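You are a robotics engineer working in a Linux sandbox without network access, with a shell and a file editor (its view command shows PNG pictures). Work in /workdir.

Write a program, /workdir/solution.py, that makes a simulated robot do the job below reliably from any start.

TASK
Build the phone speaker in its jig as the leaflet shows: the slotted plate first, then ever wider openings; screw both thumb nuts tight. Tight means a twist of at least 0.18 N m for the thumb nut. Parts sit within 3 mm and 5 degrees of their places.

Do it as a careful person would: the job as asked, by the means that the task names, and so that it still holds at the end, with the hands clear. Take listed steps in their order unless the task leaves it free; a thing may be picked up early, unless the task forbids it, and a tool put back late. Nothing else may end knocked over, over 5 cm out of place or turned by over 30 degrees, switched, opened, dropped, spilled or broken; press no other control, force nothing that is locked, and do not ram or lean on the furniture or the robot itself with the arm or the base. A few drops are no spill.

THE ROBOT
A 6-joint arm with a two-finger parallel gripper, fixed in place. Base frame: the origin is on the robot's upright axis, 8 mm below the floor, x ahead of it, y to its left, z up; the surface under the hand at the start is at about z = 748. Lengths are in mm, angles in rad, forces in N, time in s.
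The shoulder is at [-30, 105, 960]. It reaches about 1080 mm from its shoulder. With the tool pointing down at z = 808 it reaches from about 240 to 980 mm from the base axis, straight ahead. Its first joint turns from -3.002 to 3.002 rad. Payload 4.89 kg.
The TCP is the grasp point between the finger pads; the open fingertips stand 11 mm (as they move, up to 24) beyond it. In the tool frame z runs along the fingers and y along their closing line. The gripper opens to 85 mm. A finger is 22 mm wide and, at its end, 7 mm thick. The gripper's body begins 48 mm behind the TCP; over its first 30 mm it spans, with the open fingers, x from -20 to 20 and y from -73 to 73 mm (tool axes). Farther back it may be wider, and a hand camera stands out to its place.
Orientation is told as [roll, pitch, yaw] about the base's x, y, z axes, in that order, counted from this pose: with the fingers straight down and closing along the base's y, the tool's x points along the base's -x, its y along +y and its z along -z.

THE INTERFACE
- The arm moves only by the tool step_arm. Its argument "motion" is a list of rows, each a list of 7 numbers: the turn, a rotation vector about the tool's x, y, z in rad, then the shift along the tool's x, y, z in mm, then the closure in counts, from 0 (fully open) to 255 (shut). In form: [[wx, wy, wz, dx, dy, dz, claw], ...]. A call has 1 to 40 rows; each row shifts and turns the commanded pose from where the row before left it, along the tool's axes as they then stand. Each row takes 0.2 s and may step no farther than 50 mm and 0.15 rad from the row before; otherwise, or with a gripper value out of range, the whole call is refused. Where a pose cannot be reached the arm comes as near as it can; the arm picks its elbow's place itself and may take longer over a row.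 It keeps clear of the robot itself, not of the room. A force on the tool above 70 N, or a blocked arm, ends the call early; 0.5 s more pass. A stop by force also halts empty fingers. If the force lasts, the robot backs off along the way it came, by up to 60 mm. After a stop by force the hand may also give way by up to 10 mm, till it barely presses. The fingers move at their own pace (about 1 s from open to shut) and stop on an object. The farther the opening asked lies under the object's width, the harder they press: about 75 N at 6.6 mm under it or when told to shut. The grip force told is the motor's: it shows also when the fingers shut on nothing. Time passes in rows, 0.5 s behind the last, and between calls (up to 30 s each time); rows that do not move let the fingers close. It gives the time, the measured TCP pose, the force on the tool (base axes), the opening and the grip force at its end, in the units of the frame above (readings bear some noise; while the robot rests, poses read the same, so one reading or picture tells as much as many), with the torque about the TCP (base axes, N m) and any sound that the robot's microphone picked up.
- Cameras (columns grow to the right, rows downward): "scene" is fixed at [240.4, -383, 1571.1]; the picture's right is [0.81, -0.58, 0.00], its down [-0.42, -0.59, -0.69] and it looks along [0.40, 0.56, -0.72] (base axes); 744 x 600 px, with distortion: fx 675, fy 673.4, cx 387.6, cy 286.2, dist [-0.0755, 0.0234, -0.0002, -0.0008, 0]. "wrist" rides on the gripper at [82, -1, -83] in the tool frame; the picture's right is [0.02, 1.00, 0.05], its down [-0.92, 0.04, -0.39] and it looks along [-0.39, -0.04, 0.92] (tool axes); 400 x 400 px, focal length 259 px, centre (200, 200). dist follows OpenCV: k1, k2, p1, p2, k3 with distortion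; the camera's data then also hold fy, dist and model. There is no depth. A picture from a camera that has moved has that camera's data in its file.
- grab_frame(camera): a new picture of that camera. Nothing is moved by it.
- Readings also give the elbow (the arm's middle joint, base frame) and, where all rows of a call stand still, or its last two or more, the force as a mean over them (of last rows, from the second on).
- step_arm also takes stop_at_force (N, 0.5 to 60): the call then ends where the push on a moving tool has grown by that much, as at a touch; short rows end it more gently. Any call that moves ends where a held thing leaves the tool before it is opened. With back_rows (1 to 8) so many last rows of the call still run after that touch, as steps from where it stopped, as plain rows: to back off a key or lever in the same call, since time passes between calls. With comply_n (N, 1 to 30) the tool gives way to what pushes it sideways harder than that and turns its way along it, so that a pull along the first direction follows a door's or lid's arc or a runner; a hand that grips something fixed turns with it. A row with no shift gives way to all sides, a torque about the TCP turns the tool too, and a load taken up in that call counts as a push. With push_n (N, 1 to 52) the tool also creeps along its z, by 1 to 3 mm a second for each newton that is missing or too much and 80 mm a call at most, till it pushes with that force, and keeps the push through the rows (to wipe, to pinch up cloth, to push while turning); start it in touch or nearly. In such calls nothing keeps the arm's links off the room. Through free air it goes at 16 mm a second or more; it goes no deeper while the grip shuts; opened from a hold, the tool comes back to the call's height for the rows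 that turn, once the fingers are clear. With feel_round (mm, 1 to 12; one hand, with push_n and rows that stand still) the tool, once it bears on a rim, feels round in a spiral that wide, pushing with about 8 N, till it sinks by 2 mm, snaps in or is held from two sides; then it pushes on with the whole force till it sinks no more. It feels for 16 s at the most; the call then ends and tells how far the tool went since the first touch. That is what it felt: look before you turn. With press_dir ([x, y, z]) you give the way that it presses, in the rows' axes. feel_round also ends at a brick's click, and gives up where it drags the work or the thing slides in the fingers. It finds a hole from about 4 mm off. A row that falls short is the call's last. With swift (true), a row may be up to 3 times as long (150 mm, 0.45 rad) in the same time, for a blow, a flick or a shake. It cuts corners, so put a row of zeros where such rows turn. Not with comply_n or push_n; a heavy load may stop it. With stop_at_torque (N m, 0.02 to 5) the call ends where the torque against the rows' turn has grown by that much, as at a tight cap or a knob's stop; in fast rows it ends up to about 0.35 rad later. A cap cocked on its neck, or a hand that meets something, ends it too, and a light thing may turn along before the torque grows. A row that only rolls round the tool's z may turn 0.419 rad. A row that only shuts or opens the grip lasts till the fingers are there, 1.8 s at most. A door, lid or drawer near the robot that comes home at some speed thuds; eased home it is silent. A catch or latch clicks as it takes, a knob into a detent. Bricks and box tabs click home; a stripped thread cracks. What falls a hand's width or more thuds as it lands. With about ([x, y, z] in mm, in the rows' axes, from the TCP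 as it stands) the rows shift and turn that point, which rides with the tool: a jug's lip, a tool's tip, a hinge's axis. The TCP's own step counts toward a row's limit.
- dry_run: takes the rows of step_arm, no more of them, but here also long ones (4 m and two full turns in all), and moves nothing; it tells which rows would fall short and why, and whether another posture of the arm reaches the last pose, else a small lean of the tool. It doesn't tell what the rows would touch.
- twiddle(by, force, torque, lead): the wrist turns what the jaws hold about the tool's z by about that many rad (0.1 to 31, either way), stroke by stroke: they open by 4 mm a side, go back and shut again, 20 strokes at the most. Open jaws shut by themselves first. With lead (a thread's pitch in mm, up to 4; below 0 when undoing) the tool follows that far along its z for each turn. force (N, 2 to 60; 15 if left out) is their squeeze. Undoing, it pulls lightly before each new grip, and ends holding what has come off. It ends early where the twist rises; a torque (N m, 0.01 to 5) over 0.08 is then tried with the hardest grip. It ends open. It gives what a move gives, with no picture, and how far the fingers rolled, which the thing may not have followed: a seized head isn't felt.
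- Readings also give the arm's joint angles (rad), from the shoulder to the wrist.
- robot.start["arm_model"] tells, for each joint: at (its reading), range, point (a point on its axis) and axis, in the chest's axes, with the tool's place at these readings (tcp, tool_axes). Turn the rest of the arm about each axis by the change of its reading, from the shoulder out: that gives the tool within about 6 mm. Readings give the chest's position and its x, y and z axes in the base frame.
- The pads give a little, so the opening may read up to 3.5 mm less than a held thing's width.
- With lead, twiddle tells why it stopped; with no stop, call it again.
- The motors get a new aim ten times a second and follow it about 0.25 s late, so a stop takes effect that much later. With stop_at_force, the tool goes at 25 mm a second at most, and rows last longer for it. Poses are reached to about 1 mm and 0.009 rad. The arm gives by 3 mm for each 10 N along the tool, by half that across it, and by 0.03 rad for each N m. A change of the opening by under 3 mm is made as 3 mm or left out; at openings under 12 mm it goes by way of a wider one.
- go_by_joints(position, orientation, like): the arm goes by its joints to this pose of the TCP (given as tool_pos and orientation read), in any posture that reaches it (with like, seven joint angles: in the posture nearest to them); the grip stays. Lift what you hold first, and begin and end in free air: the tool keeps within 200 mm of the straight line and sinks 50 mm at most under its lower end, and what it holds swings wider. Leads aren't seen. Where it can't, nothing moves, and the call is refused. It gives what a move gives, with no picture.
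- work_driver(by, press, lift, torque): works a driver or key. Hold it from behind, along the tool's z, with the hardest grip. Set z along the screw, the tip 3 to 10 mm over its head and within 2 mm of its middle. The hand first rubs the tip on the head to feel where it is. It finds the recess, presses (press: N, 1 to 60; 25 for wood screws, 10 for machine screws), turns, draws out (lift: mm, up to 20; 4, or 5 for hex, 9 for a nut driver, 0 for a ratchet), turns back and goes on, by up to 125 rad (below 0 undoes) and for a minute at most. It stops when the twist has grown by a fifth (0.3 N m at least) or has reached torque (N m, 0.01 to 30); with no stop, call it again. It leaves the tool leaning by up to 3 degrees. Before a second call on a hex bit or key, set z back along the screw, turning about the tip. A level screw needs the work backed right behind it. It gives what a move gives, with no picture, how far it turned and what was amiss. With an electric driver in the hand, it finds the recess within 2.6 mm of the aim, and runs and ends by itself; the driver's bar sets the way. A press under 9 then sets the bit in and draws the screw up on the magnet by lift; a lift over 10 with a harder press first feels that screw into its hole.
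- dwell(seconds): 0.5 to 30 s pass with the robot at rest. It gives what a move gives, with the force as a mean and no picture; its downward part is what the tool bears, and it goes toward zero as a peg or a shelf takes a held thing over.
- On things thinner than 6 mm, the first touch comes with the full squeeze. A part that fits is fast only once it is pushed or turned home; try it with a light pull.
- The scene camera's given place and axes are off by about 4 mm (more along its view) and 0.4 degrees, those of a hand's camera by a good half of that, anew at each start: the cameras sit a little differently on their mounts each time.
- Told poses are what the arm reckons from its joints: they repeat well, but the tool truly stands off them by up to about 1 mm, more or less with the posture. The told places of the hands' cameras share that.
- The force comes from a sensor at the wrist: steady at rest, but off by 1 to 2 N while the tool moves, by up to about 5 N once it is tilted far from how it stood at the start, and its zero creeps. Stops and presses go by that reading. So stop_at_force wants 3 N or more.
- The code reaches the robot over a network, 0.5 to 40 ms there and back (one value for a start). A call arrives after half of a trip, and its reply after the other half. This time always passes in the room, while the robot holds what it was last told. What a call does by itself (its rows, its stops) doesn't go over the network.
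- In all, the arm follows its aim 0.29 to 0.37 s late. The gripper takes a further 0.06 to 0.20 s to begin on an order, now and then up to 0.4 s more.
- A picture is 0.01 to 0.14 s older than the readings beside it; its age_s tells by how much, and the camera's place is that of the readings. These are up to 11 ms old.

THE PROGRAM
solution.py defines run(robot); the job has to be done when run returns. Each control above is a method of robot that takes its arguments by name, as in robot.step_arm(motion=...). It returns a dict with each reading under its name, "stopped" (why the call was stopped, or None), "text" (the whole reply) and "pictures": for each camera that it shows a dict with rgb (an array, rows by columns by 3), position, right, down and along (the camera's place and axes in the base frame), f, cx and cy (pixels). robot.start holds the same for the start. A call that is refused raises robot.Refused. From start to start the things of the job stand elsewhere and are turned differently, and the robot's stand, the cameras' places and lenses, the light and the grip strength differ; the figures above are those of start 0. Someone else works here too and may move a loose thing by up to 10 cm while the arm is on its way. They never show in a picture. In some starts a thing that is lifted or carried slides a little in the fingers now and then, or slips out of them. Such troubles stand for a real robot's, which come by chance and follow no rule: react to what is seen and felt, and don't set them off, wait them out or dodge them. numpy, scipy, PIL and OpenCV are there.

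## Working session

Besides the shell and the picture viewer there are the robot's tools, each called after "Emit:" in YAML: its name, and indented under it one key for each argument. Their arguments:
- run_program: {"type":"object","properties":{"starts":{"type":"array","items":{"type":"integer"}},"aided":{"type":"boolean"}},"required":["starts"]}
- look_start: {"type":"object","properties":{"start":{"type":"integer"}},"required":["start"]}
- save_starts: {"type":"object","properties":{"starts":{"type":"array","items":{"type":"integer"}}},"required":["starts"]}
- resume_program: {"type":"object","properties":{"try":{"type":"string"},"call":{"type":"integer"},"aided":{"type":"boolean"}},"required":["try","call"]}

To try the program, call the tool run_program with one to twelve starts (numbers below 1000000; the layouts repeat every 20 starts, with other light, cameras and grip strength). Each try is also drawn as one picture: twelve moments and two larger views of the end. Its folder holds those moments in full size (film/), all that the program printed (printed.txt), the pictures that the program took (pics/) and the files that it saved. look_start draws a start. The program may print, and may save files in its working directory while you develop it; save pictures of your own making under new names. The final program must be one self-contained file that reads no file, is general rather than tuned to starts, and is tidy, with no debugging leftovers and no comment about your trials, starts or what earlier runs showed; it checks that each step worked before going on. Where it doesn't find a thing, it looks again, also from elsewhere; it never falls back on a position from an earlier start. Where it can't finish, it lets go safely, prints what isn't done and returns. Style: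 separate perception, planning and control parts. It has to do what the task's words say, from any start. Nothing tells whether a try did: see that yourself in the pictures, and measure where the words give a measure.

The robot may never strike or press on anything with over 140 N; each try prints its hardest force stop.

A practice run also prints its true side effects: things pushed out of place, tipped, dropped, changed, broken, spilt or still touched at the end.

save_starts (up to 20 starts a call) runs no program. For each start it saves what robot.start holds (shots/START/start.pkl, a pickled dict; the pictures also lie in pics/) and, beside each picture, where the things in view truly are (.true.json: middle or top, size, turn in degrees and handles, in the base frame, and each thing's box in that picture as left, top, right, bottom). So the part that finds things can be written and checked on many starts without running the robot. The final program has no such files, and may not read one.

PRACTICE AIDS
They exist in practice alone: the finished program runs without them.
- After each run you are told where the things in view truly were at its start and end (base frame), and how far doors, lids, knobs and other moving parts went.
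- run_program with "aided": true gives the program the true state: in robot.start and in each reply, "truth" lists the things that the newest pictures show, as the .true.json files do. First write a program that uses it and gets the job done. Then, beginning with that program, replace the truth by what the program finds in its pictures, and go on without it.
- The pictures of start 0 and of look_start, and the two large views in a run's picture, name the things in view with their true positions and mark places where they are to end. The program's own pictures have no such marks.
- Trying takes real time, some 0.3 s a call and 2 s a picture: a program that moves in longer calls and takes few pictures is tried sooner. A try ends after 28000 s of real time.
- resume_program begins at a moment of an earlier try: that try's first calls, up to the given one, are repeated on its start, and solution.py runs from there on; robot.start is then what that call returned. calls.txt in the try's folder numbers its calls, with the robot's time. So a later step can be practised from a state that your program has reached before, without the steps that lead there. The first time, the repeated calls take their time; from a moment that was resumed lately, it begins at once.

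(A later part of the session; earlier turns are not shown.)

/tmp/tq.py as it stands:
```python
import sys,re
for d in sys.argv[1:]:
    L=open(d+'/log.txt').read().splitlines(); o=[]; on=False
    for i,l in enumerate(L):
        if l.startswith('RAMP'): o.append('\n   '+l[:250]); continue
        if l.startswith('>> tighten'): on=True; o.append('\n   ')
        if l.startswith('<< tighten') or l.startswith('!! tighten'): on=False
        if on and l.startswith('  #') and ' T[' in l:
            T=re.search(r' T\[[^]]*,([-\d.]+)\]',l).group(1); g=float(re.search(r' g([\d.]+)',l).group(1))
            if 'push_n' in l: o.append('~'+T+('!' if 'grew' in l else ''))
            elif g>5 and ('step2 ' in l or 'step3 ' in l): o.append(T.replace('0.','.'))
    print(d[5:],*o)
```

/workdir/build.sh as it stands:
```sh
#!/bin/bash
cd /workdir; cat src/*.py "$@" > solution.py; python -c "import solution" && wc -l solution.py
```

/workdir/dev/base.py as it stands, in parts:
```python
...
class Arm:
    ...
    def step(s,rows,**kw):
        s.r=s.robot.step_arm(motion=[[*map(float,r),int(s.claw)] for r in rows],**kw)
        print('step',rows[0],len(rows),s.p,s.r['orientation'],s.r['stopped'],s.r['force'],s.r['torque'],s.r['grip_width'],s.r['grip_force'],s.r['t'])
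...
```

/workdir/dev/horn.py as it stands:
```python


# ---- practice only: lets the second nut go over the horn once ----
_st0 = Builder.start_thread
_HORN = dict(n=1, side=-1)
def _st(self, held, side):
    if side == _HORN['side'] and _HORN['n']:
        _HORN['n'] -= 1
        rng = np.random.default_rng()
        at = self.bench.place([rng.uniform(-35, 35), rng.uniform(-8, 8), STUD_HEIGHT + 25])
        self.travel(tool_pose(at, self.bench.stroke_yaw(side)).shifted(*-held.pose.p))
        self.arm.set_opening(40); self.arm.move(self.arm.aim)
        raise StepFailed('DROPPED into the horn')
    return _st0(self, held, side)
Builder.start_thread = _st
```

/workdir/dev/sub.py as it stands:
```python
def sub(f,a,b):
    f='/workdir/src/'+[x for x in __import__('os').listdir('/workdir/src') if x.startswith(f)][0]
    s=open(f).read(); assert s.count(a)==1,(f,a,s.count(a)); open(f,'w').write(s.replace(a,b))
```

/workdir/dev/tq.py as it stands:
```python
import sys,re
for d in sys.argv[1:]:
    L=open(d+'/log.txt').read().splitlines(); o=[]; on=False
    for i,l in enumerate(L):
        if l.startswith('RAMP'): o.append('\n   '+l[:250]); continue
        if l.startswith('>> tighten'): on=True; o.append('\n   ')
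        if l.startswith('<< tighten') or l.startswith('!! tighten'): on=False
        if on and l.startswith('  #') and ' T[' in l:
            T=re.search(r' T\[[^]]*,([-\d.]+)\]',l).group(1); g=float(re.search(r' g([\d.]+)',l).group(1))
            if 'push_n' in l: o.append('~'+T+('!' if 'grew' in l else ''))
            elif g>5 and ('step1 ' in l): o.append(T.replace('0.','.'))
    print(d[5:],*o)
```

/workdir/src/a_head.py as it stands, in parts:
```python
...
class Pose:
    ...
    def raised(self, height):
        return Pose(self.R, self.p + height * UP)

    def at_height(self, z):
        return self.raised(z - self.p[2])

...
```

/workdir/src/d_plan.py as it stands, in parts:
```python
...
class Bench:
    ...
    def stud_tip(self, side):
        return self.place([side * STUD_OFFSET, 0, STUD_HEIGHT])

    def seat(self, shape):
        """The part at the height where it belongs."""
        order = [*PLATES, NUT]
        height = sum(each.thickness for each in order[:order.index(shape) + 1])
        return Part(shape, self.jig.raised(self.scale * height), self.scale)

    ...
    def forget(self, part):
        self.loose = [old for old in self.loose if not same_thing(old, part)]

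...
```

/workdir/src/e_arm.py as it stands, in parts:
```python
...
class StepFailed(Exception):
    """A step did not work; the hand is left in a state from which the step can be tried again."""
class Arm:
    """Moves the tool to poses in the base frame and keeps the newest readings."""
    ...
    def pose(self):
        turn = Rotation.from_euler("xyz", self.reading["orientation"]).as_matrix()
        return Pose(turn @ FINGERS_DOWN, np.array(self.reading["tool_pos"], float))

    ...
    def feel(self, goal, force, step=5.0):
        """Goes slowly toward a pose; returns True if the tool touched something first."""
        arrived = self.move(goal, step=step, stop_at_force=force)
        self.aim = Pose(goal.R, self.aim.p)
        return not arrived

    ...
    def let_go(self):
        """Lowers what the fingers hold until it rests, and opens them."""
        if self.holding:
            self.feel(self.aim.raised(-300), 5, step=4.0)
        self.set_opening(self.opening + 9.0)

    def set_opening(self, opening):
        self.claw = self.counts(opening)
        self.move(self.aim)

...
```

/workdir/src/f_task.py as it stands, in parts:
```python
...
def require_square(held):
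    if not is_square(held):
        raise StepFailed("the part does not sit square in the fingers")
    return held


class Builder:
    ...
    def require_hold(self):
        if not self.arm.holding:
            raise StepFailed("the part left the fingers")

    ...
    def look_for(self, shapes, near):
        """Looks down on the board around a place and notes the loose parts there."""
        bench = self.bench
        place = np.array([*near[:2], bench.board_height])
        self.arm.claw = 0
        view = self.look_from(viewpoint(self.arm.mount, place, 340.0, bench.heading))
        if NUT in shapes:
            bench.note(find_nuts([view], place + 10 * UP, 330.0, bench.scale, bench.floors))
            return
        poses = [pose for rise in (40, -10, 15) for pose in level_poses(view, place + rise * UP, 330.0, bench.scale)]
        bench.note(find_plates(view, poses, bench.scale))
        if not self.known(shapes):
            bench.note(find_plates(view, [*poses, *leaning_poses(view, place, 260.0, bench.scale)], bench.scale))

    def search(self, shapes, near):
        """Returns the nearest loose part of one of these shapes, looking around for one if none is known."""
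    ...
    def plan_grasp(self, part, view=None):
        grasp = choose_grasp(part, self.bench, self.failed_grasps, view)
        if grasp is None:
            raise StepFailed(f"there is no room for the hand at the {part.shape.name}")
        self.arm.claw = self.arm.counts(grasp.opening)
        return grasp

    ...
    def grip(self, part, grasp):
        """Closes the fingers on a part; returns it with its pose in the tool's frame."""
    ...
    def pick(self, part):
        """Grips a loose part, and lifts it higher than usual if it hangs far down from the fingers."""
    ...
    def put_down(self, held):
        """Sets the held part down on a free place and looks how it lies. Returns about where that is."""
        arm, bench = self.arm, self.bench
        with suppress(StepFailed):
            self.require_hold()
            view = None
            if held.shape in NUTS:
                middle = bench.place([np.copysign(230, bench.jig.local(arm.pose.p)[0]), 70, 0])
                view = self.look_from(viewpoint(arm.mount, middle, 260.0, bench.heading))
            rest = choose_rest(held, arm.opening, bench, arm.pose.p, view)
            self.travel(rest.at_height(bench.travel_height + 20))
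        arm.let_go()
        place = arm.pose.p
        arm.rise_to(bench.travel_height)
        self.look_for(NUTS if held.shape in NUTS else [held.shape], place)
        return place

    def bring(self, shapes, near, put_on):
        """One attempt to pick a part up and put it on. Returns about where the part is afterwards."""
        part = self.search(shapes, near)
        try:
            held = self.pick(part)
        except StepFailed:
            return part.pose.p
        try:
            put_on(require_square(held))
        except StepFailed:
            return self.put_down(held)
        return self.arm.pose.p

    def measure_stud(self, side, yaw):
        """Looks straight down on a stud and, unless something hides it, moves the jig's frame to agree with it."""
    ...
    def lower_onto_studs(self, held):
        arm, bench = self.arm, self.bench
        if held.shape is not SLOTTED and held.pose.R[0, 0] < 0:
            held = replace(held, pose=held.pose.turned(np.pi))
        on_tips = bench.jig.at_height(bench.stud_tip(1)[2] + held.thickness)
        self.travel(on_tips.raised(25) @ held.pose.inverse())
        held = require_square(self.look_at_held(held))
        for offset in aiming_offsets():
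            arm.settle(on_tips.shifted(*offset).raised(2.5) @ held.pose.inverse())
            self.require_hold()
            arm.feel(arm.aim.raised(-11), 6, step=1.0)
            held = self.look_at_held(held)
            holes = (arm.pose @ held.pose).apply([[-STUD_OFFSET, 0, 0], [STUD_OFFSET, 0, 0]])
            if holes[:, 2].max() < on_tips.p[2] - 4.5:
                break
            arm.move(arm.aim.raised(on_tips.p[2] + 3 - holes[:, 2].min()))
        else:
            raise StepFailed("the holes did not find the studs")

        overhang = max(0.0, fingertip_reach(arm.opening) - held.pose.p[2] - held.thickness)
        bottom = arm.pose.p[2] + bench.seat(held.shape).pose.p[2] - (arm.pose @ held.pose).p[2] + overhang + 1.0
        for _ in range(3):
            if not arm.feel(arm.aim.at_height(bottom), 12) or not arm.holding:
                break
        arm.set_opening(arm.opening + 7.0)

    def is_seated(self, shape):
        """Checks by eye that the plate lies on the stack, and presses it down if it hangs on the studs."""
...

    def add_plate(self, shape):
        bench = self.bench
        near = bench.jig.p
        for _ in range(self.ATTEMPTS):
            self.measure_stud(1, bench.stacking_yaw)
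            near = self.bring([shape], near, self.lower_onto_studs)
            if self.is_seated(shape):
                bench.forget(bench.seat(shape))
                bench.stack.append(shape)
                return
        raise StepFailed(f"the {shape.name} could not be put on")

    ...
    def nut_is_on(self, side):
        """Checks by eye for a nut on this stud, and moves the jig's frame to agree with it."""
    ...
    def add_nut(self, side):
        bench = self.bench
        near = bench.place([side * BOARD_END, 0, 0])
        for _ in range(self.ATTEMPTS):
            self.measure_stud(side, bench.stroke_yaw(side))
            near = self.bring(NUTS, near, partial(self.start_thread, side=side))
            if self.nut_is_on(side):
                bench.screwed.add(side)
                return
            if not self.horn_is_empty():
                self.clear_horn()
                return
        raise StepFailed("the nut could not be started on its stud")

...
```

```bash
cd /workdir && cat > /tmp/ed.py <<'E'
exec(open('dev/sub.py').read())
sub('f','''        """One attempt to pick a part up and put it on. Returns about where the part is afterwards."""
        part = self.search(shapes, near)
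        try:
            held = self.pick(part)
        except StepFailed:
            return part.pose.p
        try:
            put_on(require_square(held))
        except StepFailed:
            return self.put_down(held)
        return self.arm.pose.p
''','''        """One attempt to pick a part up and put it on. Returns whether all went well, and about where the part is."""
        part = self.search(shapes, near)
        try:
            held = self.pick(part)
        except StepFailed:
            return False, part.pose.p
        try:
            put_on(require_square(held))
        except StepFailed:
            return False, self.put_down(held)
        return True, self.arm.pose.p
''')
sub('f','''            if not arm.feel(arm.aim.at_height(bottom), 12) or not arm.holding:
                break
        arm.set_opening(arm.opening + 7.0)
''','''            if not arm.feel(arm.aim.at_height(bottom), 12):
                break
            self.require_hold()
        arm.set_opening(arm.opening + 7.0)
''')
sub('f','''    def add_plate(self, shape):
        bench = self.bench
        near = bench.jig.p
        for _ in range(self.ATTEMPTS):
            self.measure_stud(1, bench.stacking_yaw)
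            near = self.bring([shape], near, self.lower_onto_studs)
            if self.is_seated(shape):
''','''    def draw_up(self, shape, height):
        """Grips the uppermost plate on the studs and lifts it; returns it with its pose in the tool's frame."""
        self.measure_stud(1, self.bench.stacking_yaw)
        plate = self.bench.seat(shape)
        self.bench.forget(plate)
        held = self.grip(plate, self.plan_grasp(plate))
        if self.arm.feel(self.arm.aim.raised(height), 5):
            self.arm.let_go()
            raise StepFailed(f"the {shape.name} did not come up")
        return held

    def reseat(self, shape):
        """Takes up a plate that has fallen onto the studs, and sets it down."""
        with suppress(StepFailed):
            self.draw_up(shape, 10.0)
            self.arm.let_go()
        return self.is_seated(shape)

    def add_plate(self, shape):
        bench = self.bench
        near = bench.jig.p
        for _ in range(self.ATTEMPTS):
            self.measure_stud(1, bench.stacking_yaw)
            set_down, near = self.bring([shape], near, self.lower_onto_studs)
            if self.is_seated(shape) and (set_down or self.reseat(shape)):
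''')
sub('f','near = self.bring(NUTS,','_, near = self.bring(NUTS,')
sub('f','''        arm, bench = self.arm, self.bench
        shape = bench.stack.pop()
        for _ in range(self.ATTEMPTS):
            self.measure_stud(1, bench.stacking_yaw)
            with suppress(StepFailed):
                held = self.grip(bench.seat(shape), self.plan_grasp(bench.seat(shape)))
                if arm.feel(arm.aim.at_height(bench.travel_height), 5):
                    arm.let_go()
                else:
                    self.put_down(held)
''','''        bench = self.bench
        shape = bench.stack.pop()
        for _ in range(self.ATTEMPTS):
            with suppress(StepFailed):
                self.put_down(self.draw_up(shape, bench.stud_tip(1)[2] + 10.0 - bench.stack_height))
''')
E
python /tmp/ed.py && ./build.sh dev/state_gen.py dev/horn.py dev/wrap.py && python -c "import solution"
```

```text
1830 solution.py
```

Emit:
resume_program:
  try: "025_start135"
  call: 201

```text
start 135: the program ran to its end; ended at 1655 s after 713 calls; force stops 0; side effects: none; picture: runs/027_start135/film.png
truly, at the start (base frame, mm): phone slot plate middle [740.0, -293.0, 769.0], turned -98.0 degrees; horn plate middle [755.0, 77.0, 768.0], turned 96.0 degrees; horn plate middle [667.0, 89.0, 768.0], turned 87.0 degrees; horn plate middle [861.0, -117.0, 768.0], turned -82.0 degrees; horn plate middle [623.0, -310.0, 768.0], turned 67.0 degrees; horn plate middle [880.0, 85.0, 768.0], turned 71.0 degrees; horn plate middle [832.0, -328.0, 768.0], turned -96.0 degrees; horn plate middle [758.0, -115.0, 768.0], turned -97.0 degrees; thumb nut middle [753.0, 231.0, 763.0], turned -161.0 degrees; thumb nut middle [645.0, -418.0, 763.0], turned 98.0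 degrees; speaker back middle [658.0, -103.0, 803.0], turned -97.0 degrees
truly, at the end (base frame, mm): phone slot plate middle [658.0, -103.0, 774.0], turned -97.0 degrees; horn plate middle [659.0, -103.0, 784.0], turned -97.0 degrees; horn plate middle [658.0, -103.0, 793.0], turned 83.0 degrees; horn plate middle [658.0, -103.0, 802.0], turned -97.0 degrees; horn plate middle [658.0, -103.0, 811.0], turned 83.0 degrees; horn plate middle [658.0, -103.0, 819.0], turned 83.0 degrees; horn plate middle [658.0, -103.0, 828.0], turned -97.0 degrees; horn plate middle [658.0, -103.0, 837.0], turned -97.0 degrees; thumb nut middle [667.0, -38.0, 848.0], turned -77.0 degrees; thumb nut middle [650.0, -168.0, 848.0], turned 17.0 degrees; speaker back middle [658.0, -103.0, 803.0], turned -97.0 degrees; grey project board middle [746.0, -114.0, 751.0], turned -97.0 degrees; speaker leaflet middle [999.0, -134.0, 870.0], turned -99.0 degrees
The speaker is built and both thumb nuts are tight.
```

View /workdir/runs/027_start135/film.png

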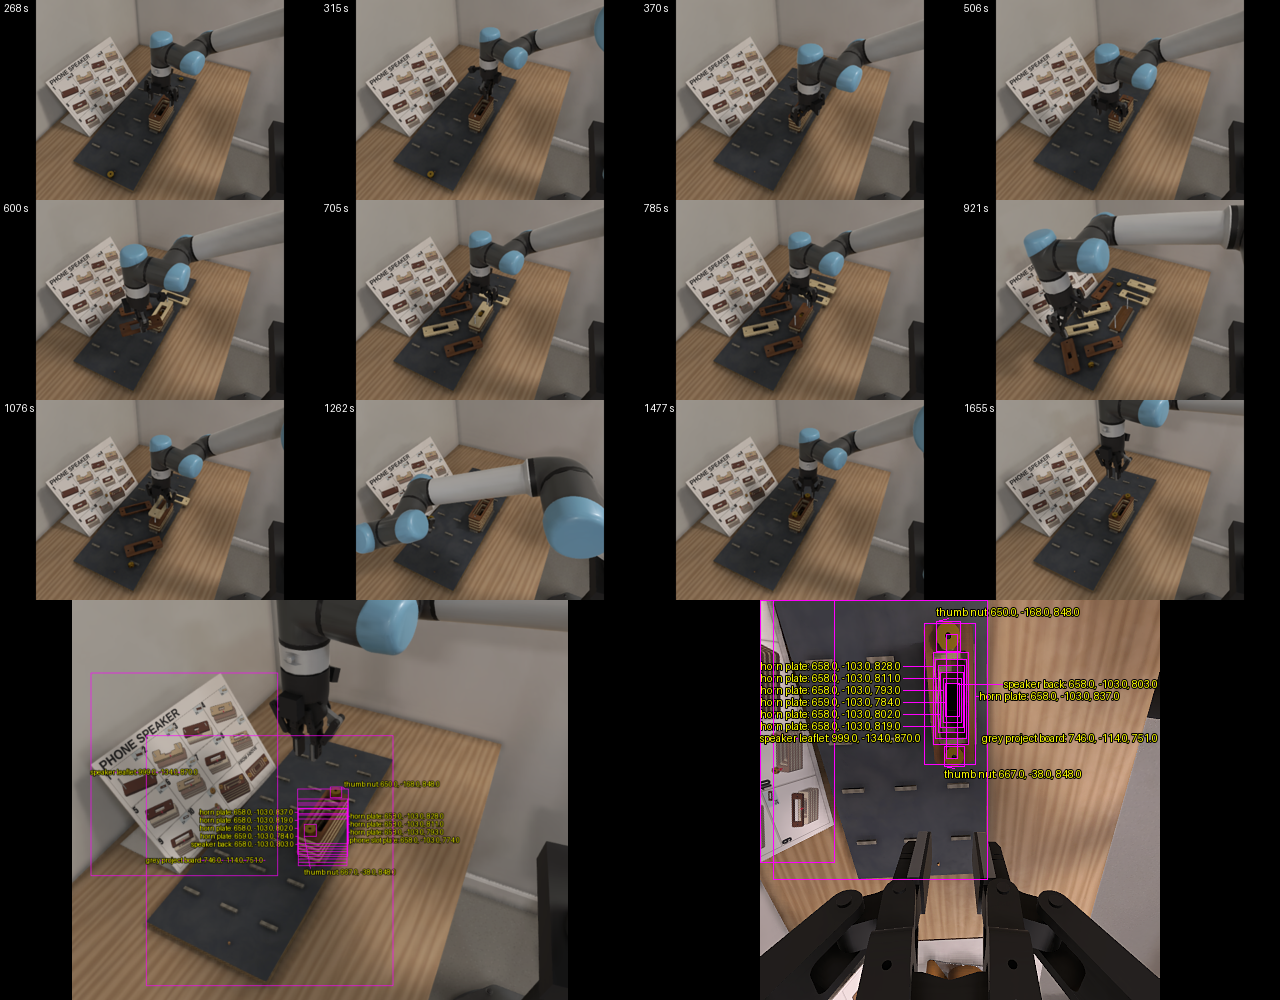

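```bash
cd /workdir; cat > dev/ev.sh <<'E'
for r in "$@"; do echo "== $r"; grep -h "^!!\|>> take_off\|<< lift_out\|>> add_\|>> tighten\|twid\|<< horn_is\|>> reseat\|left the tool\|heard\|Traceback" $r/log.txt | grep -v "!! pick" | sed -e 's/ step.* w[0-9]/ w/' -e 's/ twid.* w[0-9]/ twid w/' -e 's/mean force: [^]]*]//' -e 's/>> //;s/<< //;s/horn plate /p/g;s/; the commanded.*//' | tr '\n' ';' | sed 's/lift_out_nut False ;take_off_plate \[\];/off;/g'; echo; done
E
chmod +x dev/ev.sh; dev/ev.sh runs/027_*; python dev/tq.py runs/027_* | cut -c1-400
```

```text
== runs/027_start135
add_nut [1];add_nut [-1];!! start_thread FAILED DROPPED into the horn;horn_is_empty False ;take_off_nut [1];  #62 t455.2 twid w5.1 g0.0  | fingers rolled: -14.835 | strokes: 6;  #68 t473.8 twid w3.7 g91.0 fingers rolled: -2.269 | strokes: 2 | stopped: it has come off its thread and is still held;off;off;off;off;off;off;!! grip FAILED the fingers did not close on the tilted thumb nut;off;off;lift_out_nut True ;add_plate [slotted plate];add_plate [p1];add_plate [p2];add_plate [p3];add_plate [p4];add_plate [p5];add_plate [p6];add_plate [p7];add_nut [1];add_nut [-1];horn_is_empty True ;horn_is_empty True ;tighten_nut [1];tighten_nut [-1];
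027_start135 
    -.02 ~0.01 -.03 ~0.0 -.02 ~0.0 -.02 ~0.0 -.02 ~0.0 -.04 ~-0.16! .15 .14 .16 .2 .2 .2 .23 .23 .25 .27 .34 .35 .34 .38 .41 .41 .4 .44 
    -.02 ~0.0 -.01 ~-0.01 -.01 ~0.01 -.03 ~0.01 -.01 ~0.0 -.03 ~-0.16! .17 .19 .21 .22 .18 .25 .29 .29 .26 .32 .34 .36 .36 .27 .4 .44
```

```bash
cd /workdir && L=runs/027_start135/log.txt; sed -n 28,52p $L | cut -c1-210; n=$(grep -n ">> take_off_nut" $L | cut -d: -f1); sed -n "$n,+36p" $L | cut -c1-230; n=$(grep -n "!! grip FAILED" $L | cut -d: -f1); sed -n "$((n-30)),$((n+12))p" $L | cut -c1-200 | grep -v ">> refit\|step[0-9][0-9]  p"
```

```text
  #12 t284.4 step1  p[645.0,-417.4,783.3] o[-0.004,0.0,0.005] F[0.1,0.4,-0.1] T[-0.03,0.01,-0.01] w36.9 g0.1 
  #13 t285.2 step1  p[646.0,-419.0,783.6] o[0.003,0.002,-0.002] F[0.6,0.5,0.0] T[-0.06,0.07,-0.02] w36.9 g0.1 
  #14 t286.1 step1  p[645.2,-417.8,782.5] o[0.003,0.002,-0.002] F[0.8,0.9,0.0] T[-0.11,0.1,-0.01] w36.9 g0.1 
  #15 t288.2 step1  p[644.9,-417.3,782.9] o[0.001,-0.005,-0.002] F[0.7,1.0,0.0] T[-0.13,0.11,-0.02] w25.2 g55.1 mean force: [0.71,0.86,0.0]
<< grip <thumb nut [-0.52 -0.   13.4 ] rv[-0.06 -0.29] yaw 179.89 s0.77> 
<< pick <thumb nut [-0.52 -0.   13.4 ] rv[-0.06 -0.29] yaw 179.89 s0.77> 
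>> start_thread [<thumb nut [-0.52 -0.   13.4 ] rv[-0.06 -0.29] yaw 179.89 s0.77>]
  #16 t294.0 step26  p[616.6,-199.9,885.0] o[-0.002,0.004,2.356] F[0.7,0.5,-0.7] T[-0.07,0.1,0.0] w25.2 g55.3 
>> look_at_held [<thumb nut [-0.52 -0.   13.4 ] rv[-0.06 -0.29] yaw 179.89 s0.77>]
  #17 shot 4 wrist
<< look_at_held <thumb nut [ 1.09 -0.11 12.66] rv[-0.29  0.1 ] yaw 179.78 s0.95> 
  #18 t295.1 step2  p[646.2,-171.5,885.2] o[-0.002,0.002,2.356] F[0.8,0.4,-0.9] T[-0.06,0.1,-0.01] w25.2 g55.3 
  #19 t295.9 step1  p[646.2,-171.8,884.9] o[-0.002,0.002,2.347] F[0.0,0.8,-0.6] T[-0.12,-0.01,-0.03] w25.2 g55.3 
  #20 t296.8 step1  p[646.1,-172.8,884.6] o[-0.002,0.002,2.347] F[0.1,0.3,-0.8] T[-0.03,0.02,-0.01] w25.2 g55.6 
  #21 t297.6 step1  p[646.8,-171.5,884.6] o[0.005,-0.002,2.358] F[0.5,-0.1,-1.0] T[0.03,0.07,-0.01] w25.2 g55.8 
  #22 t298.4 step1  p[646.8,-171.6,884.4] o[-0.002,0.002,2.348] F[0.6,0.3,-0.8] T[-0.03,0.08,-0.02] w25.2 g55.1 
  #23 t303.0 step26 {'stop_at_force': 4} p[647.4,-172.4,875.4] o[-0.002,0.002,2.348] F[0.1,0.1,0.3] T[-0.01,-0.01,0.0] w25.2 g55.1 stopped in row 20: the force on the tool changed by as much as was asked; the c
  #24 t303.8 step1  p[647.4,-172.3,877.9] o[-0.002,0.002,2.348] F[0.3,0.3,-1.5] T[-0.03,0.05,-0.01] w25.2 g55.3 
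  #25 t304.7 step1  p[650.2,-168.2,877.7] o[-0.002,0.002,2.349] F[0.1,0.4,-0.9] T[-0.05,0.01,-0.01] w25.2 g55.6 
  #26 t307.7 step15 {'stop_at_force': 4} p[650.0,-167.8,873.1] o[-0.002,0.002,2.348] F[0.6,0.4,0.1] T[-0.04,0.07,-0.01] w23.7 g52.2 stopped in row 12: the force on the tool changed by as much as was asked; the 
  #27 t314.1 step29 {'push_n': 4,'stop_at_torque': 0.15} p[649.5,-168.2,872.3] o[-0.001,0.0,2.934] F[0.3,0.9,2.6] T[-0.04,0.02,0.0] w23.7 g52.0 
  #28 t315.4 step1  p[649.6,-168.2,871.0] o[-0.001,0.0,2.934] F[0.3,0.7,-0.3] T[-0.1,0.04,-0.01] w33.5 g0.1 mean force: [0.32,0.89,0.56]
<< start_thread None 
>> nut_is_on [1]
  #29 t324.0 step40  p[599.6,-119.9,901.5] o[-0.003,0.002,1.575] F[0.5,0.4,-0.3] T[-0.04,0.07,-0.01] w33.5 g0.3 
>> take_off_nut [1]
>> nut_is_on [1]
  #56 t376.4 step11  p[592.4,-111.6,903.0] o[-0.001,0.0,2.346] F[0.2,0.7,-0.4] T[-0.09,0.03,-0.02] w85.3 g0.1 
  #57 shot 12 wrist
<< nut_is_on True 
>> straddle_nut [<thumb nut [ 650.59 -168.14  859.74] rv[0. 0.] yaw 0.00 s0.00> -0.12]
  #58 t382.4 step24  p[650.2,-167.5,892.3] o[0.004,0.0,-0.129] F[0.4,0.7,0.1] T[-0.09,0.04,-0.01] w34.8 g0.1 
  #59 t383.9 step4 {'stop_at_force': 5} p[649.8,-167.2,874.2] o[0.004,0.002,-0.127] F[0.3,0.5,-0.1] T[-0.06,0.03,-0.02] w34.8 g0.0 
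  #60 t384.7 step1  p[649.8,-167.2,874.4] o[0.004,0.0,-0.127] F[0.4,0.5,-0.1] T[-0.06,0.05,-0.02] w34.8 g0.0 mean force: [0.28,0.43,-0.13]
  #61 t385.6 step1  p[650.0,-168.2,874.2] o[0.004,0.0,-0.127] F[0.0,0.3,-0.2] T[-0.03,0.01,-0.01] w34.8 g0.0 
<< straddle_nut None 
  #62 t455.2 twid0 {'by': -25.13,'lead': -1.0} p[650.9,-167.2,876.2] o[-0.007,-0.002,2.144] F[0.4,0.5,-0.9] T[-0.06,0.05,-0.01] w35.1 g0.0 mean force: [0.48,0.31,-0.77] | fingers rolled: -14.835 | strokes: 6
>> nut_is_on [1]
  #63 t457.2 step7  p[592.4,-112.2,902.4] o[-0.002,0.0,2.349] F[0.7,0.4,-0.2] T[-0.04,0.1,-0.01] w35.1 g0.1 
  #64 shot 13 wrist
<< nut_is_on True 
>> straddle_nut [<thumb nut [ 651.24 -167.56  859.74] rv[0. 0.] yaw 0.00 s0.00> -0.12]
  #65 t462.7 step24  p[651.2,-167.4,892.7] o[0.002,0.0,-0.122] F[0.1,0.2,-0.1] T[-0.03,0.02,-0.01] w35.1 g0.2 
  #66 t464.1 step4 {'stop_at_force': 5} p[650.9,-167.5,874.0] o[0.002,0.0,-0.121] F[0.3,0.6,-0.3] T[-0.08,0.03,0.0] w35.1 g0.0 
  #67 t464.9 step1  p[650.9,-167.5,874.1] o[0.002,0.0,-0.121] F[0.5,0.7,-0.2] T[-0.11,0.06,0.0] w35.1 g0.5 mean force: [0.36,0.66,-0.21]
<< straddle_nut None 
  #68 t473.8 twid0 {'by': -25.13,'lead': -1.0} p[650.7,-167.3,879.7] o[0.003,0.0,2.145] F[0.4,0.2,-1.2] T[-0.04,0.07,-0.01] w23.7 g91.0 fingers rolled: -2.269 | strokes: 2 | stopped: it has come off its thread and is still held
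  #69 t475.3 step1  p[650.7,-167.3,879.5] o[0.003,0.0,2.145] F[0.3,0.1,-1.3] T[-0.02,0.05,-0.01] w23.7 g57.1 mean force: [0.37,0.1,-1.31]
>> put_down [<thumb nut [-0.35 -0.04 14.36] rv[-0.11 -0.01] yaw 173.07 s0.00>]
  #70 t480.5 step23  p[750.8,-345.7,930.1] o[-0.002,0.148,-0.12] F[0.6,-0.1,-0.3] T[0.03,0.08,0.01] w23.7 g57.0 mean force: [0.62,0.17,-0.34]
  #71 shot 14 wrist
<< choose_rest <[ 749.58 -331.51  781.89] rv[0. 0.] yaw 172.94> 
  #72 t482.5 step6  p[749.4,-331.0,923.2] o[0.002,0.0,-0.12] F[0.7,0.1,-0.1] T[-0.01,0.08,0.0] w23.7 g56.6 mean force: [0.87,0.3,-0.72]
  #73 t490.5 step40 {'stop_at_force': 5} p[749.3,-331.8,783.6] o[0.002,0.0,-0.12] F[0.3,0.2,0.2] T[-0.06,0.03,0.0] w23.7 g57.1 stopped in row 38: the force on the tool changed by as much as was asked; the commanded pose now lies o
  #74 t491.6 step1  p[749.3,-331.8,783.6] o[0.002,0.0,-0.12] F[0.5,0.3,-0.2] T[-0.03,0.07,0.0] w32.5 g0.0 mean force: [0.21,0.26,-0.09]
  #75 t493.0 step4  p[749.4,-331.5,903.2] o[0.002,0.0,-0.12] F[0.5,0.0,-0.4] T[0.0,0.07,-0.01] w32.5 g0.1 
>> look_for [[thumb nut upturned thumb nut thumb nut on its side tilted thumb nut] [ 749.3 -331.8  783.6]]
  #76 t496.1 step8  p[795.4,-343.1,998.3] o[-0.002,0.152,-0.12] F[0.6,0.6,-0.3] T[-0.08,0.09,0.04] w85.3 g0.1 mean force: [0.26,0.65,0.42]
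  #77 shot 15 wrist
<< fit_tumbled_nut <thumb nut on its side [653.94 -71.78 765.22] rv[  0.   -18.41] yaw 171.97 s0.96> 
<< fit_tumbled_nut <thumb nut on its side [1077.13   10.31  664.67] rv[-0.   21.29] yaw -65.69 s0.29> 
<< fit_tumbled_nut <thumb nut on its side [ 928.9  -298.23  731.13] rv[-0.   -4.98] yaw -11.05 s0.82> 
  #202 shot 47 wrist
  #203 t752.9 step7  p[659.2,-80.7,891.8] o[0.005,0.004,1.452] F[0.0,0.2,-0.5] T[-0.02,0.0,0.0] w85.3 g0.1 
  #204 shot 48 wrist
<< fit_tumbled_nut <thumb nut on its side [ 670.43 -100.    799.88] rv[-0.   39.39] yaw -5.01 s0.98> 
>> pick [<thumb nut on its side [ 670.43 -100.    799.88] rv[-0.   39.39] yaw -5.01 s0.98>]
<< choose_grasp <grasp [664.85 -99.51 802.5 ] rv[  0.   -10.74] yaw 174.99 w25.0 o29.0 d19.5> 
  #206 shot 49 wrist
<< fit_tumbled_nut <tilted thumb nut [665.57 -99.52 795.57] rv[  0.  -38.7] yaw 175.49 s0.97> 
<< refit <tilted thumb nut [665.57 -99.52 795.57] rv[  0.  -38.7] yaw 175.49 s0.97> 
  #207 t760.0 step7  p[710.2,-16.2,938.2] o[-0.002,0.005,-0.084] F[0.2,0.4,-0.3] T[-0.06,0.02,-0.01] w28.9 g0.1 mean force: [0.31,0.96,-0.34]
  #208 shot 50 wrist
<< fit_tumbled_nut <thumb nut on its side [ 668.84 -100.79  801.77] rv[-0.   32.24] yaw -13.31 s0.96> 
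<< refit <thumb nut on its side [ 668.84 -100.79  801.77] rv[-0.   32.24] yaw -13.31 s0.96> 
<< choose_grasp <grasp [663.12 -99.43 803.67] rv[ 0.   -3.59] yaw 166.69 w25.0 o37.0 d17.0> 
  #209 t763.4 step8  p[665.4,-100.2,856.6] o[-0.005,0.07,-0.232] F[0.4,0.4,-0.2] T[-0.05,0.07,0.01] w36.9 g0.0 
  #210 shot 51 wrist
<< fit_tumbled_nut <tilted thumb nut [662.27 -96.76 794.56] rv[ -0.   -31.12] yaw -85.20 s0.96> 
<< refit <tilted thumb nut [662.27 -96.76 794.56] rv[ -0.   -31.12] yaw -85.20 s0.96> 
<< choose_grasp <grasp [ 662.57 -100.3   795.55] rv[-0.  0.] yaw -85.20 w25.0 o37.0 d5.8> 
>> grip [<tilted thumb nut [662.27 -96.76 794.56] rv[ -0.   -31.12] yaw -85.20 s0.96> <grasp [ 662.57 -100.3   795.55] rv[-0.  0.] yaw -85.20 w25.0 o37.0 d5.8>]
  #212 t775.6 step8 {'stop_at_force': 5} p[661.6,-100.5,812.7] o[0.004,0.005,1.654] F[0.2,0.6,-0.3] T[-0.07,0.04,0.0] w36.9 g0.0 
  #213 t776.4 step1  p[661.6,-100.3,813.6] o[0.004,0.005,1.654] F[0.0,1.0,-0.3] T[-0.14,0.01,0.0] w36.9 g0.2 
  #214 t777.2 step1  p[662.6,-100.2,813.7] o[0.004,0.005,1.654] F[0.0,0.8,-0.3] T[-0.11,0.02,0.01] w36.9 g0.3 
  #215 t779.3 step1  p[662.6,-100.2,813.9] o[0.005,-0.004,1.654] F[-0.3,0.7,0.0] T[-0.09,-0.03,0.0] w18.7 g0.1 mean force: [-0.24,0.76,-0.02]
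  #216 t780.6 step1  p[662.6,-100.2,813.9] o[0.005,-0.004,1.654] F[-0.2,0.8,0.0] T[-0.11,-0.01,0.0] w36.9 g0.1 mean force: [-0.3,0.77,0.06]
!! grip FAILED the fingers did not close on the tilted thumb nut
!! pick FAILED the fingers did not close on the tilted thumb nut
  #218 shot 52 wrist
  #219 t785.3 step7  p[658.6,-80.7,892.6] o[0.0,0.002,1.454] F[0.3,0.5,0.0] T[-0.05,0.05,0.01] w84.8 g0.0 
  #220 shot 53 wrist
<< fit_tumbled_nut <thumb nut on its side [ 658.12 -100.31  793.19] rv[0.   9.21] yaw 174.40 s0.95> 
<< lift_out_nut False 
>> take_off_plate []
>> draw_up [horn plate 1 79.18]
>> measure_stud [1 1.45]
  #221 t787.1 step1  p[657.6,-87.1,892.4] o[0.0,0.002,1.456] F[0.5,1.2,-0.5] T[-0.15,0.1,0.0] w84.8 g0.0 
  #222 shot 54 wrist
```

```bash
cd /workdir && python - <<'E'
exec(open('dev/sub.py').read())
sub('f','''        arm, bench = self.arm, self.bench
        for _ in range(3):
            if not self.nut_is_on(side):
                bench.screwed''','''        arm, bench = self.arm, self.bench
        for _ in range(6):
            if not self.nut_is_on(side):
                bench.screwed''')
E
cat > dev/onstud.py <<'E'


# ---- practice only: lets every other plate go once its holes are on the studs ----
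_feel0 = Arm.feel
_ON = dict(n=0)
def _feel(self, goal, force, step=5.0):
    if force == 12:
        _ON['n'] += 1
        if _ON['n'] in (1, 2, 5, 8):
            self.set_opening(self.opening + 14)
            return True
    return _feel0(self, goal, force, step)
Arm.feel = _feel
E
cat > dev/dn.py <<'E'
DROPS = [0, 2]
E
./build.sh dev/onstud.py dev/drop.py dev/dn.py dev/wrap.py && python -c "import solution"
```

```text
1854 solution.py
```

Emit:
run_program:
  starts: [100,101,102,103]
  aided: true

```text
start 100: the program ran to its end; ended at 716 s after 417 calls; force stops 0; side effects: none; picture: runs/028_start100/film.png
truly, at the start (base frame, mm): phone slot plate middle [744.0, 349.0, 780.0], turned -74.0 degrees; horn plate middle [846.0, -62.0, 777.0], turned -68.0 degrees; horn plate middle [554.0, 290.0, 776.0], turned 139.0 degrees; horn plate middle [637.0, -73.0, 778.0], turned -56.0 degrees; horn plate middle [740.0, -66.0, 778.0], turned -76.0 degrees; horn plate middle [655.0, 343.0, 778.0], turned -73.0 degrees; horn plate middle [812.0, 161.0, 778.0], turned -88.0 degrees; horn plate middle [712.0, 142.0, 778.0], turned -77.0 degrees; thumb nut middle [591.0, 446.0, 774.0], turned 56.0 degrees; thumb nut middle [714.0, -204.0, 774.0], turned 5.0 degrees
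truly, at the end (base frame, mm): phone slot plate middle [615.0, 119.0, 785.0], turned -77.0 degrees; horn plate middle [615.0, 119.0, 795.0], turned -77.0 degrees; horn plate middle [615.0, 120.0, 804.0], turned 103.0 degrees; horn plate middle [615.0, 120.0, 813.0], turned 103.0 degrees; horn plate middle [615.0, 120.0, 822.0], turned -77.0 degrees; horn plate middle [615.0, 119.0, 830.0], turned -77.0 degrees; horn plate middle [615.0, 119.0, 839.0], turned -77.0 degrees; horn plate middle [614.0, 120.0, 848.0], turned -77.0 degrees; thumb nut middle [695.0, 376.0, 779.0], turned -167.0 degrees; thumb nut middle [629.0, 56.0, 864.0], turned -50.0 degrees; speaker back middle [614.0, 120.0, 813.0], turned -77.0 degrees; grey project board middle [700.0, 140.0, 762.0], turned -77.0 degrees
Not done: start the left nut, tighten the right nut, tighten the left nut (a place is out of the arm's reach).

start 101: the program ran to its end; ended at 1141 s after 714 calls; force stops 0; side effects: none; picture: runs/028_start101/film.png
truly, at the start (base frame, mm): phone slot plate middle [583.0, 377.0, 781.0], turned 84.0 degrees; horn plate middle [751.0, 11.0, 780.0], turned 82.0 degrees; horn plate middle [505.0, 378.0, 780.0], turned -88.0 degrees; horn plate middle [731.0, 192.0, 780.0], turned -79.0 degrees; horn plate middle [541.0, -21.0, 780.0], turned 119.0 degrees; horn plate middle [701.0, 392.0, 780.0], turned 103.0 degrees; horn plate middle [625.0, 192.0, 780.0], turned -92.0 degrees; horn plate middle [662.0, -18.0, 780.0], turned 82.0 degrees; thumb nut middle [519.0, 492.0, 776.0], turned 83.0 degrees; thumb nut middle [616.0, -117.0, 776.0], turned 49.0 degrees
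truly, at the end (base frame, mm): phone slot plate middle [530.0, 170.0, 786.0], turned -83.0 degrees; horn plate middle [531.0, 170.0, 796.0], turned 97.0 degrees; horn plate middle [530.0, 170.0, 805.0], turned -83.0 degrees; horn plate middle [530.0, 170.0, 813.0], turned -83.0 degrees; horn plate middle [530.0, 170.0, 822.0], turned -83.0 degrees; horn plate middle [531.0, 171.0, 831.0], turned 97.0 degrees; horn plate middle [531.0, 170.0, 840.0], turned -83.0 degrees; horn plate middle [531.0, 170.0, 848.0], turned 97.0 degrees; thumb nut middle [523.0, 235.0, 859.0], turned -171.0 degrees; thumb nut middle [539.0, 105.0, 859.0], turned 22.0 degrees; speaker back middle [531.0, 170.0, 815.0], turned -83.0 degrees; grey project board middle [618.0, 182.0, 763.0], turned -83.0 degrees; speaker leaflet middle [874.0, 248.0, 882.0], turned -84.0 degrees
The speaker is built and both thumb nuts are tight.

start 102: the program ran to its end; ended at 1079 s after 562 calls; force stops 0; side effects: none; picture: runs/028_start102/film.png
truly, at the start (base frame, mm): phone slot plate middle [824.0, -111.0, 762.0], turned -93.0 degrees; horn plate middle [749.0, 83.0, 761.0], turned 61.0 degrees; horn plate middle [836.0, 74.0, 761.0], turned 71.0 degrees; horn plate middle [584.0, -305.0, 761.0], turned 87.0 degrees; horn plate middle [792.0, -338.0, 761.0], turned -101.0 degrees; horn plate middle [645.0, 100.0, 761.0], turned -105.0 degrees; horn plate middle [707.0, -312.0, 761.0], turned 89.0 degrees; horn plate middle [728.0, -118.0, 761.0], turned -98.0 degrees; thumb nut middle [726.0, 195.0, 756.0], turned -66.0 degrees; thumb nut middle [652.0, -424.0, 756.0], turned -26.0 degrees
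truly, at the end (base frame, mm): phone slot plate middle [628.0, -104.0, 767.0], turned -98.0 degrees; horn plate middle [628.0, -105.0, 777.0], turned 82.0 degrees; horn plate middle [629.0, -105.0, 786.0], turned 82.0 degrees; horn plate middle [628.0, -105.0, 795.0], turned 82.0 degrees; horn plate middle [629.0, -104.0, 804.0], turned -98.0 degrees; horn plate middle [628.0, -105.0, 812.0], turned -98.0 degrees; horn plate middle [629.0, -105.0, 821.0], turned 82.0 degrees; horn plate middle [628.0, -105.0, 830.0], turned -98.0 degrees; thumb nut middle [726.0, 195.0, 756.0], turned -66.0 degrees; thumb nut middle [726.0, -339.0, 756.0], turned -126.0 degrees; speaker back middle [628.0, -104.0, 796.0], turned -98.0 degrees; grey project board middle [716.0, -116.0, 744.0], turned -98.0 degrees; speaker leaflet middle [988.0, -71.0, 863.0], turned -99.0 degrees
Not done: start the right nut, start the left nut, tighten the right nut, tighten the left nut (the nut could not be started on its stud).

start 103: the program ran to its end; ended at 1269 s after 723 calls; force stops 0; side effects: speaker back was pushed out of place; speaker back is out of what held it; speaker nut1 was turned back after it was tightened; picture: runs/028_start103/film.png
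truly, at the start (base frame, mm): phone slot plate middle [643.0, 81.0, 761.0], turned -97.0 degrees; horn plate middle [697.0, -316.0, 760.0], turned 64.0 degrees; horn plate middle [561.0, 101.0, 760.0], turned -100.0 degrees; horn plate middle [485.0, -275.0, 758.0], turned -124.0 degrees; horn plate middle [703.0, -94.0, 760.0], turned -106.0 degrees; horn plate middle [733.0, 69.0, 760.0], turned -97.0 degrees; horn plate middle [602.0, -291.0, 760.0], turned 79.0 degrees; horn plate middle [625.0, -111.0, 760.0], turned -97.0 degrees; thumb nut middle [603.0, 211.0, 756.0], turned -114.0 degrees; thumb nut middle [550.0, -422.0, 756.0], turned -92.0 degrees
truly, at the end (base frame, mm): phone slot plate middle [604.0, -317.0, 766.0], turned 172.0 degrees; horn plate middle [604.0, -317.0, 776.0], turned -8.0 degrees; horn plate middle [604.0, -317.0, 784.0], turned 172.0 degrees; horn plate middle [604.0, -317.0, 793.0], turned 172.0 degrees; horn plate middle [603.0, -317.0, 801.0], turned 172.0 degrees; horn plate middle [603.0, -317.0, 810.0], turned 172.0 degrees; horn plate middle [603.0, -317.0, 818.0], turned -8.0 degrees; horn plate middle [604.0, -317.0, 827.0], turned 172.0 degrees; thumb nut middle [666.0, -326.0, 841.0], turned 22.0 degrees; thumb nut middle [542.0, -308.0, 841.0], turned -167.0 degrees
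Not done: put on the slotted plate, put on the horn plate 1, put on the horn plate 2, put on the horn plate 3, put on the horn plate 4, put on the horn plate 5, put on the horn plate 6, put on the horn plate 7, start the right nut, start the left nut, tighten the right nut, tighten the left nut (the slotted plate was not found).
```

```bash
cd /workdir; dev/ev.sh runs/028_* | cut -c1-2600
```

```text
== runs/028_start100
add_plate [slotted plate];!! lower_onto_studs FAILED the part left the fingers;reseat [slotted plate];add_plate [p1];!! lower_onto_studs FAILED the part left the fingers;reseat [p1];add_plate [p2];add_plate [p3];add_plate [p4];!! lower_onto_studs FAILED the part left the fingers;reseat [p4];add_plate [p5];add_plate [p6];add_plate [p7];!! lower_onto_studs FAILED the part left the fingers;reseat [p7];add_nut [1];  #278 t415.5 w0.0 g0.1 heard: thud;!! start_thread FAILED DROPPED row 9 of 26;horn_is_empty True ;  #297 t451.4 w7.9 g0.0 heard: thud;!! start_thread FAILED DROPPED row 7 of 26;horn_is_empty True ;horn_is_empty True ;add_nut [-1];  #364 t595.0 w7.9 g0.1 heard: thud;!! start_thread FAILED DROPPED row 8 of 20;horn_is_empty True ;horn_is_empty True ;!! look_for FAILED a place is out of the arm's reach;!! put_down FAILED a place is out of the arm's reach;!! add_nut FAILED a place is out of the arm's reach;
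== runs/028_start101
add_plate [slotted plate];!! lower_onto_studs FAILED the part left the fingers;reseat [slotted plate];add_plate [p1];!! lower_onto_studs FAILED the part left the fingers;reseat [p1];add_plate [p2];add_plate [p3];add_plate [p4];!! lower_onto_studs FAILED the part left the fingers;reseat [p4];add_plate [p5];add_plate [p6];add_plate [p7];!! lower_onto_studs FAILED the part left the fingers;reseat [p7];add_nut [1];  #285 t411.6 w8.4 g0.2 heard: thud;!! start_thread FAILED DROPPED row 4 of 27;horn_is_empty True ;  #304 t449.8 w8.4 g0.0 heard: thud;!! start_thread FAILED DROPPED row 24 of 27;horn_is_empty True ;add_nut [-1];  #348 t540.5 w9.6 g0.0 heard: thud;!! start_thread FAILED DROPPED row 10 of 25;horn_is_empty True ;horn_is_empty True ;horn_is_empty True ;  #419 t698.3 w8.4 g0.2 heard: thud;!! start_thread FAILED DROPPED row 6 of 23;horn_is_empty True ;tighten_nut [1];tighten_nut [-1];
== runs/028_start102
add_plate [slotted plate];!! lower_onto_studs FAILED the part left the fingers;reseat [slotted plate];add_plate [p1];!! lower_onto_studs FAILED the part left the fingers;reseat [p1];add_plate [p2];add_plate [p3];add_plate [p4];!! lower_onto_studs FAILED the part left the fingers;reseat [p4];add_plate [p5];add_plate [p6];add_plate [p7];!! lower_onto_studs FAILED the part left the fingers;reseat [p7];add_nut [1];horn_is_empty True ;horn_is_empty True ;horn_is_empty True ;horn_is_empty True ;horn_is_empty True ;horn_is_empty True ;horn_is_empty True ;horn_is_empty True ;horn_is_empty True ;horn_is_empty True ;horn_is_empty True ;horn_is_empty True ;!! add_nut FAILED the nut could not be started on its stud;
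== runs/028_start103
add_plate [slotted plate];!! lower_onto_studs FAILED the part left the fingers;reseat [slotted plate];add_plate [p1];!! lower_onto_studs FAILED the part left the fingers;reseat [p1];add_plate [p2];add_plate [p3];add_plate [p4];!! lower_onto_studs FAILED the part left the fingers;reseat [p4];add_plate [p5];add_plate [p6];add_plate [p7];!! lower_onto_studs FAILED the part left the fingers;reseat [p7];add_nut [1];  #264 t380.1 w7.5 g0.1 heard: thud;!! start_thread FAILED DROPPED row 12 of 27;horn_is_empty True ;  #285 t418.1 w6.5 g0.4 heard: thud;!! start_thread FAILED DROPPED row 13 of 27;horn_is_empty True ;horn_is_empty True ;add_nut [-1];  #355 t563.3 w8.0 g0.1 heard: thud;!! start_thread FAILED DROPPED row 12 of 21;horn_is_empty True ;horn_is_empty True ;horn_is_empty True ;  #426 t716.4 w7.2 g0.1 heard: thud;!! start_thread FAILED DROPPED row 7 of 23;horn_is_empty True ;horn_is_empty True ;horn_is_empty True ;tighten_nut [1];add_nut [1];horn_is_empty False ;take_off_nut [-1];off;!! grip FAILED the fingers did not close on the p7;!! draw_up FAILED the fingers did not close on the p7;off;!! grip FAILED the fingers did not close on the p6;!! draw_up FAILED the fingers did not close on the p6;off;!! grip FAILED the fingers did not close on the p5;!! draw_up FAILED the fingers did not close on the p5;off;!! grip FAILED the fingers did not close on the p4;!! draw_up FAILED the fingers did not close on the p4;off;!! grip FAILED the fingers did not close on the p3;!! draw_up FAILED the fingers did not close on the p3;off;!! grip FAILED the fingers did not close on the p2;!! draw_up FAILED the fingers did not close on the p2;off;!! grip FAILED the fingers did not close on the p1;!! draw_up FAILED the fingers did not close on the p1;off;!! grip FAILED the fingers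 did not close on the slotted plate;!! draw_up FAILED the fingers did not close on the slotted plate;lift_out_nut False ;add_plate [slotted plate];!! search FAILED the slotted plate was not found;!! add_plate FAILED the slotted plate was not found;
```

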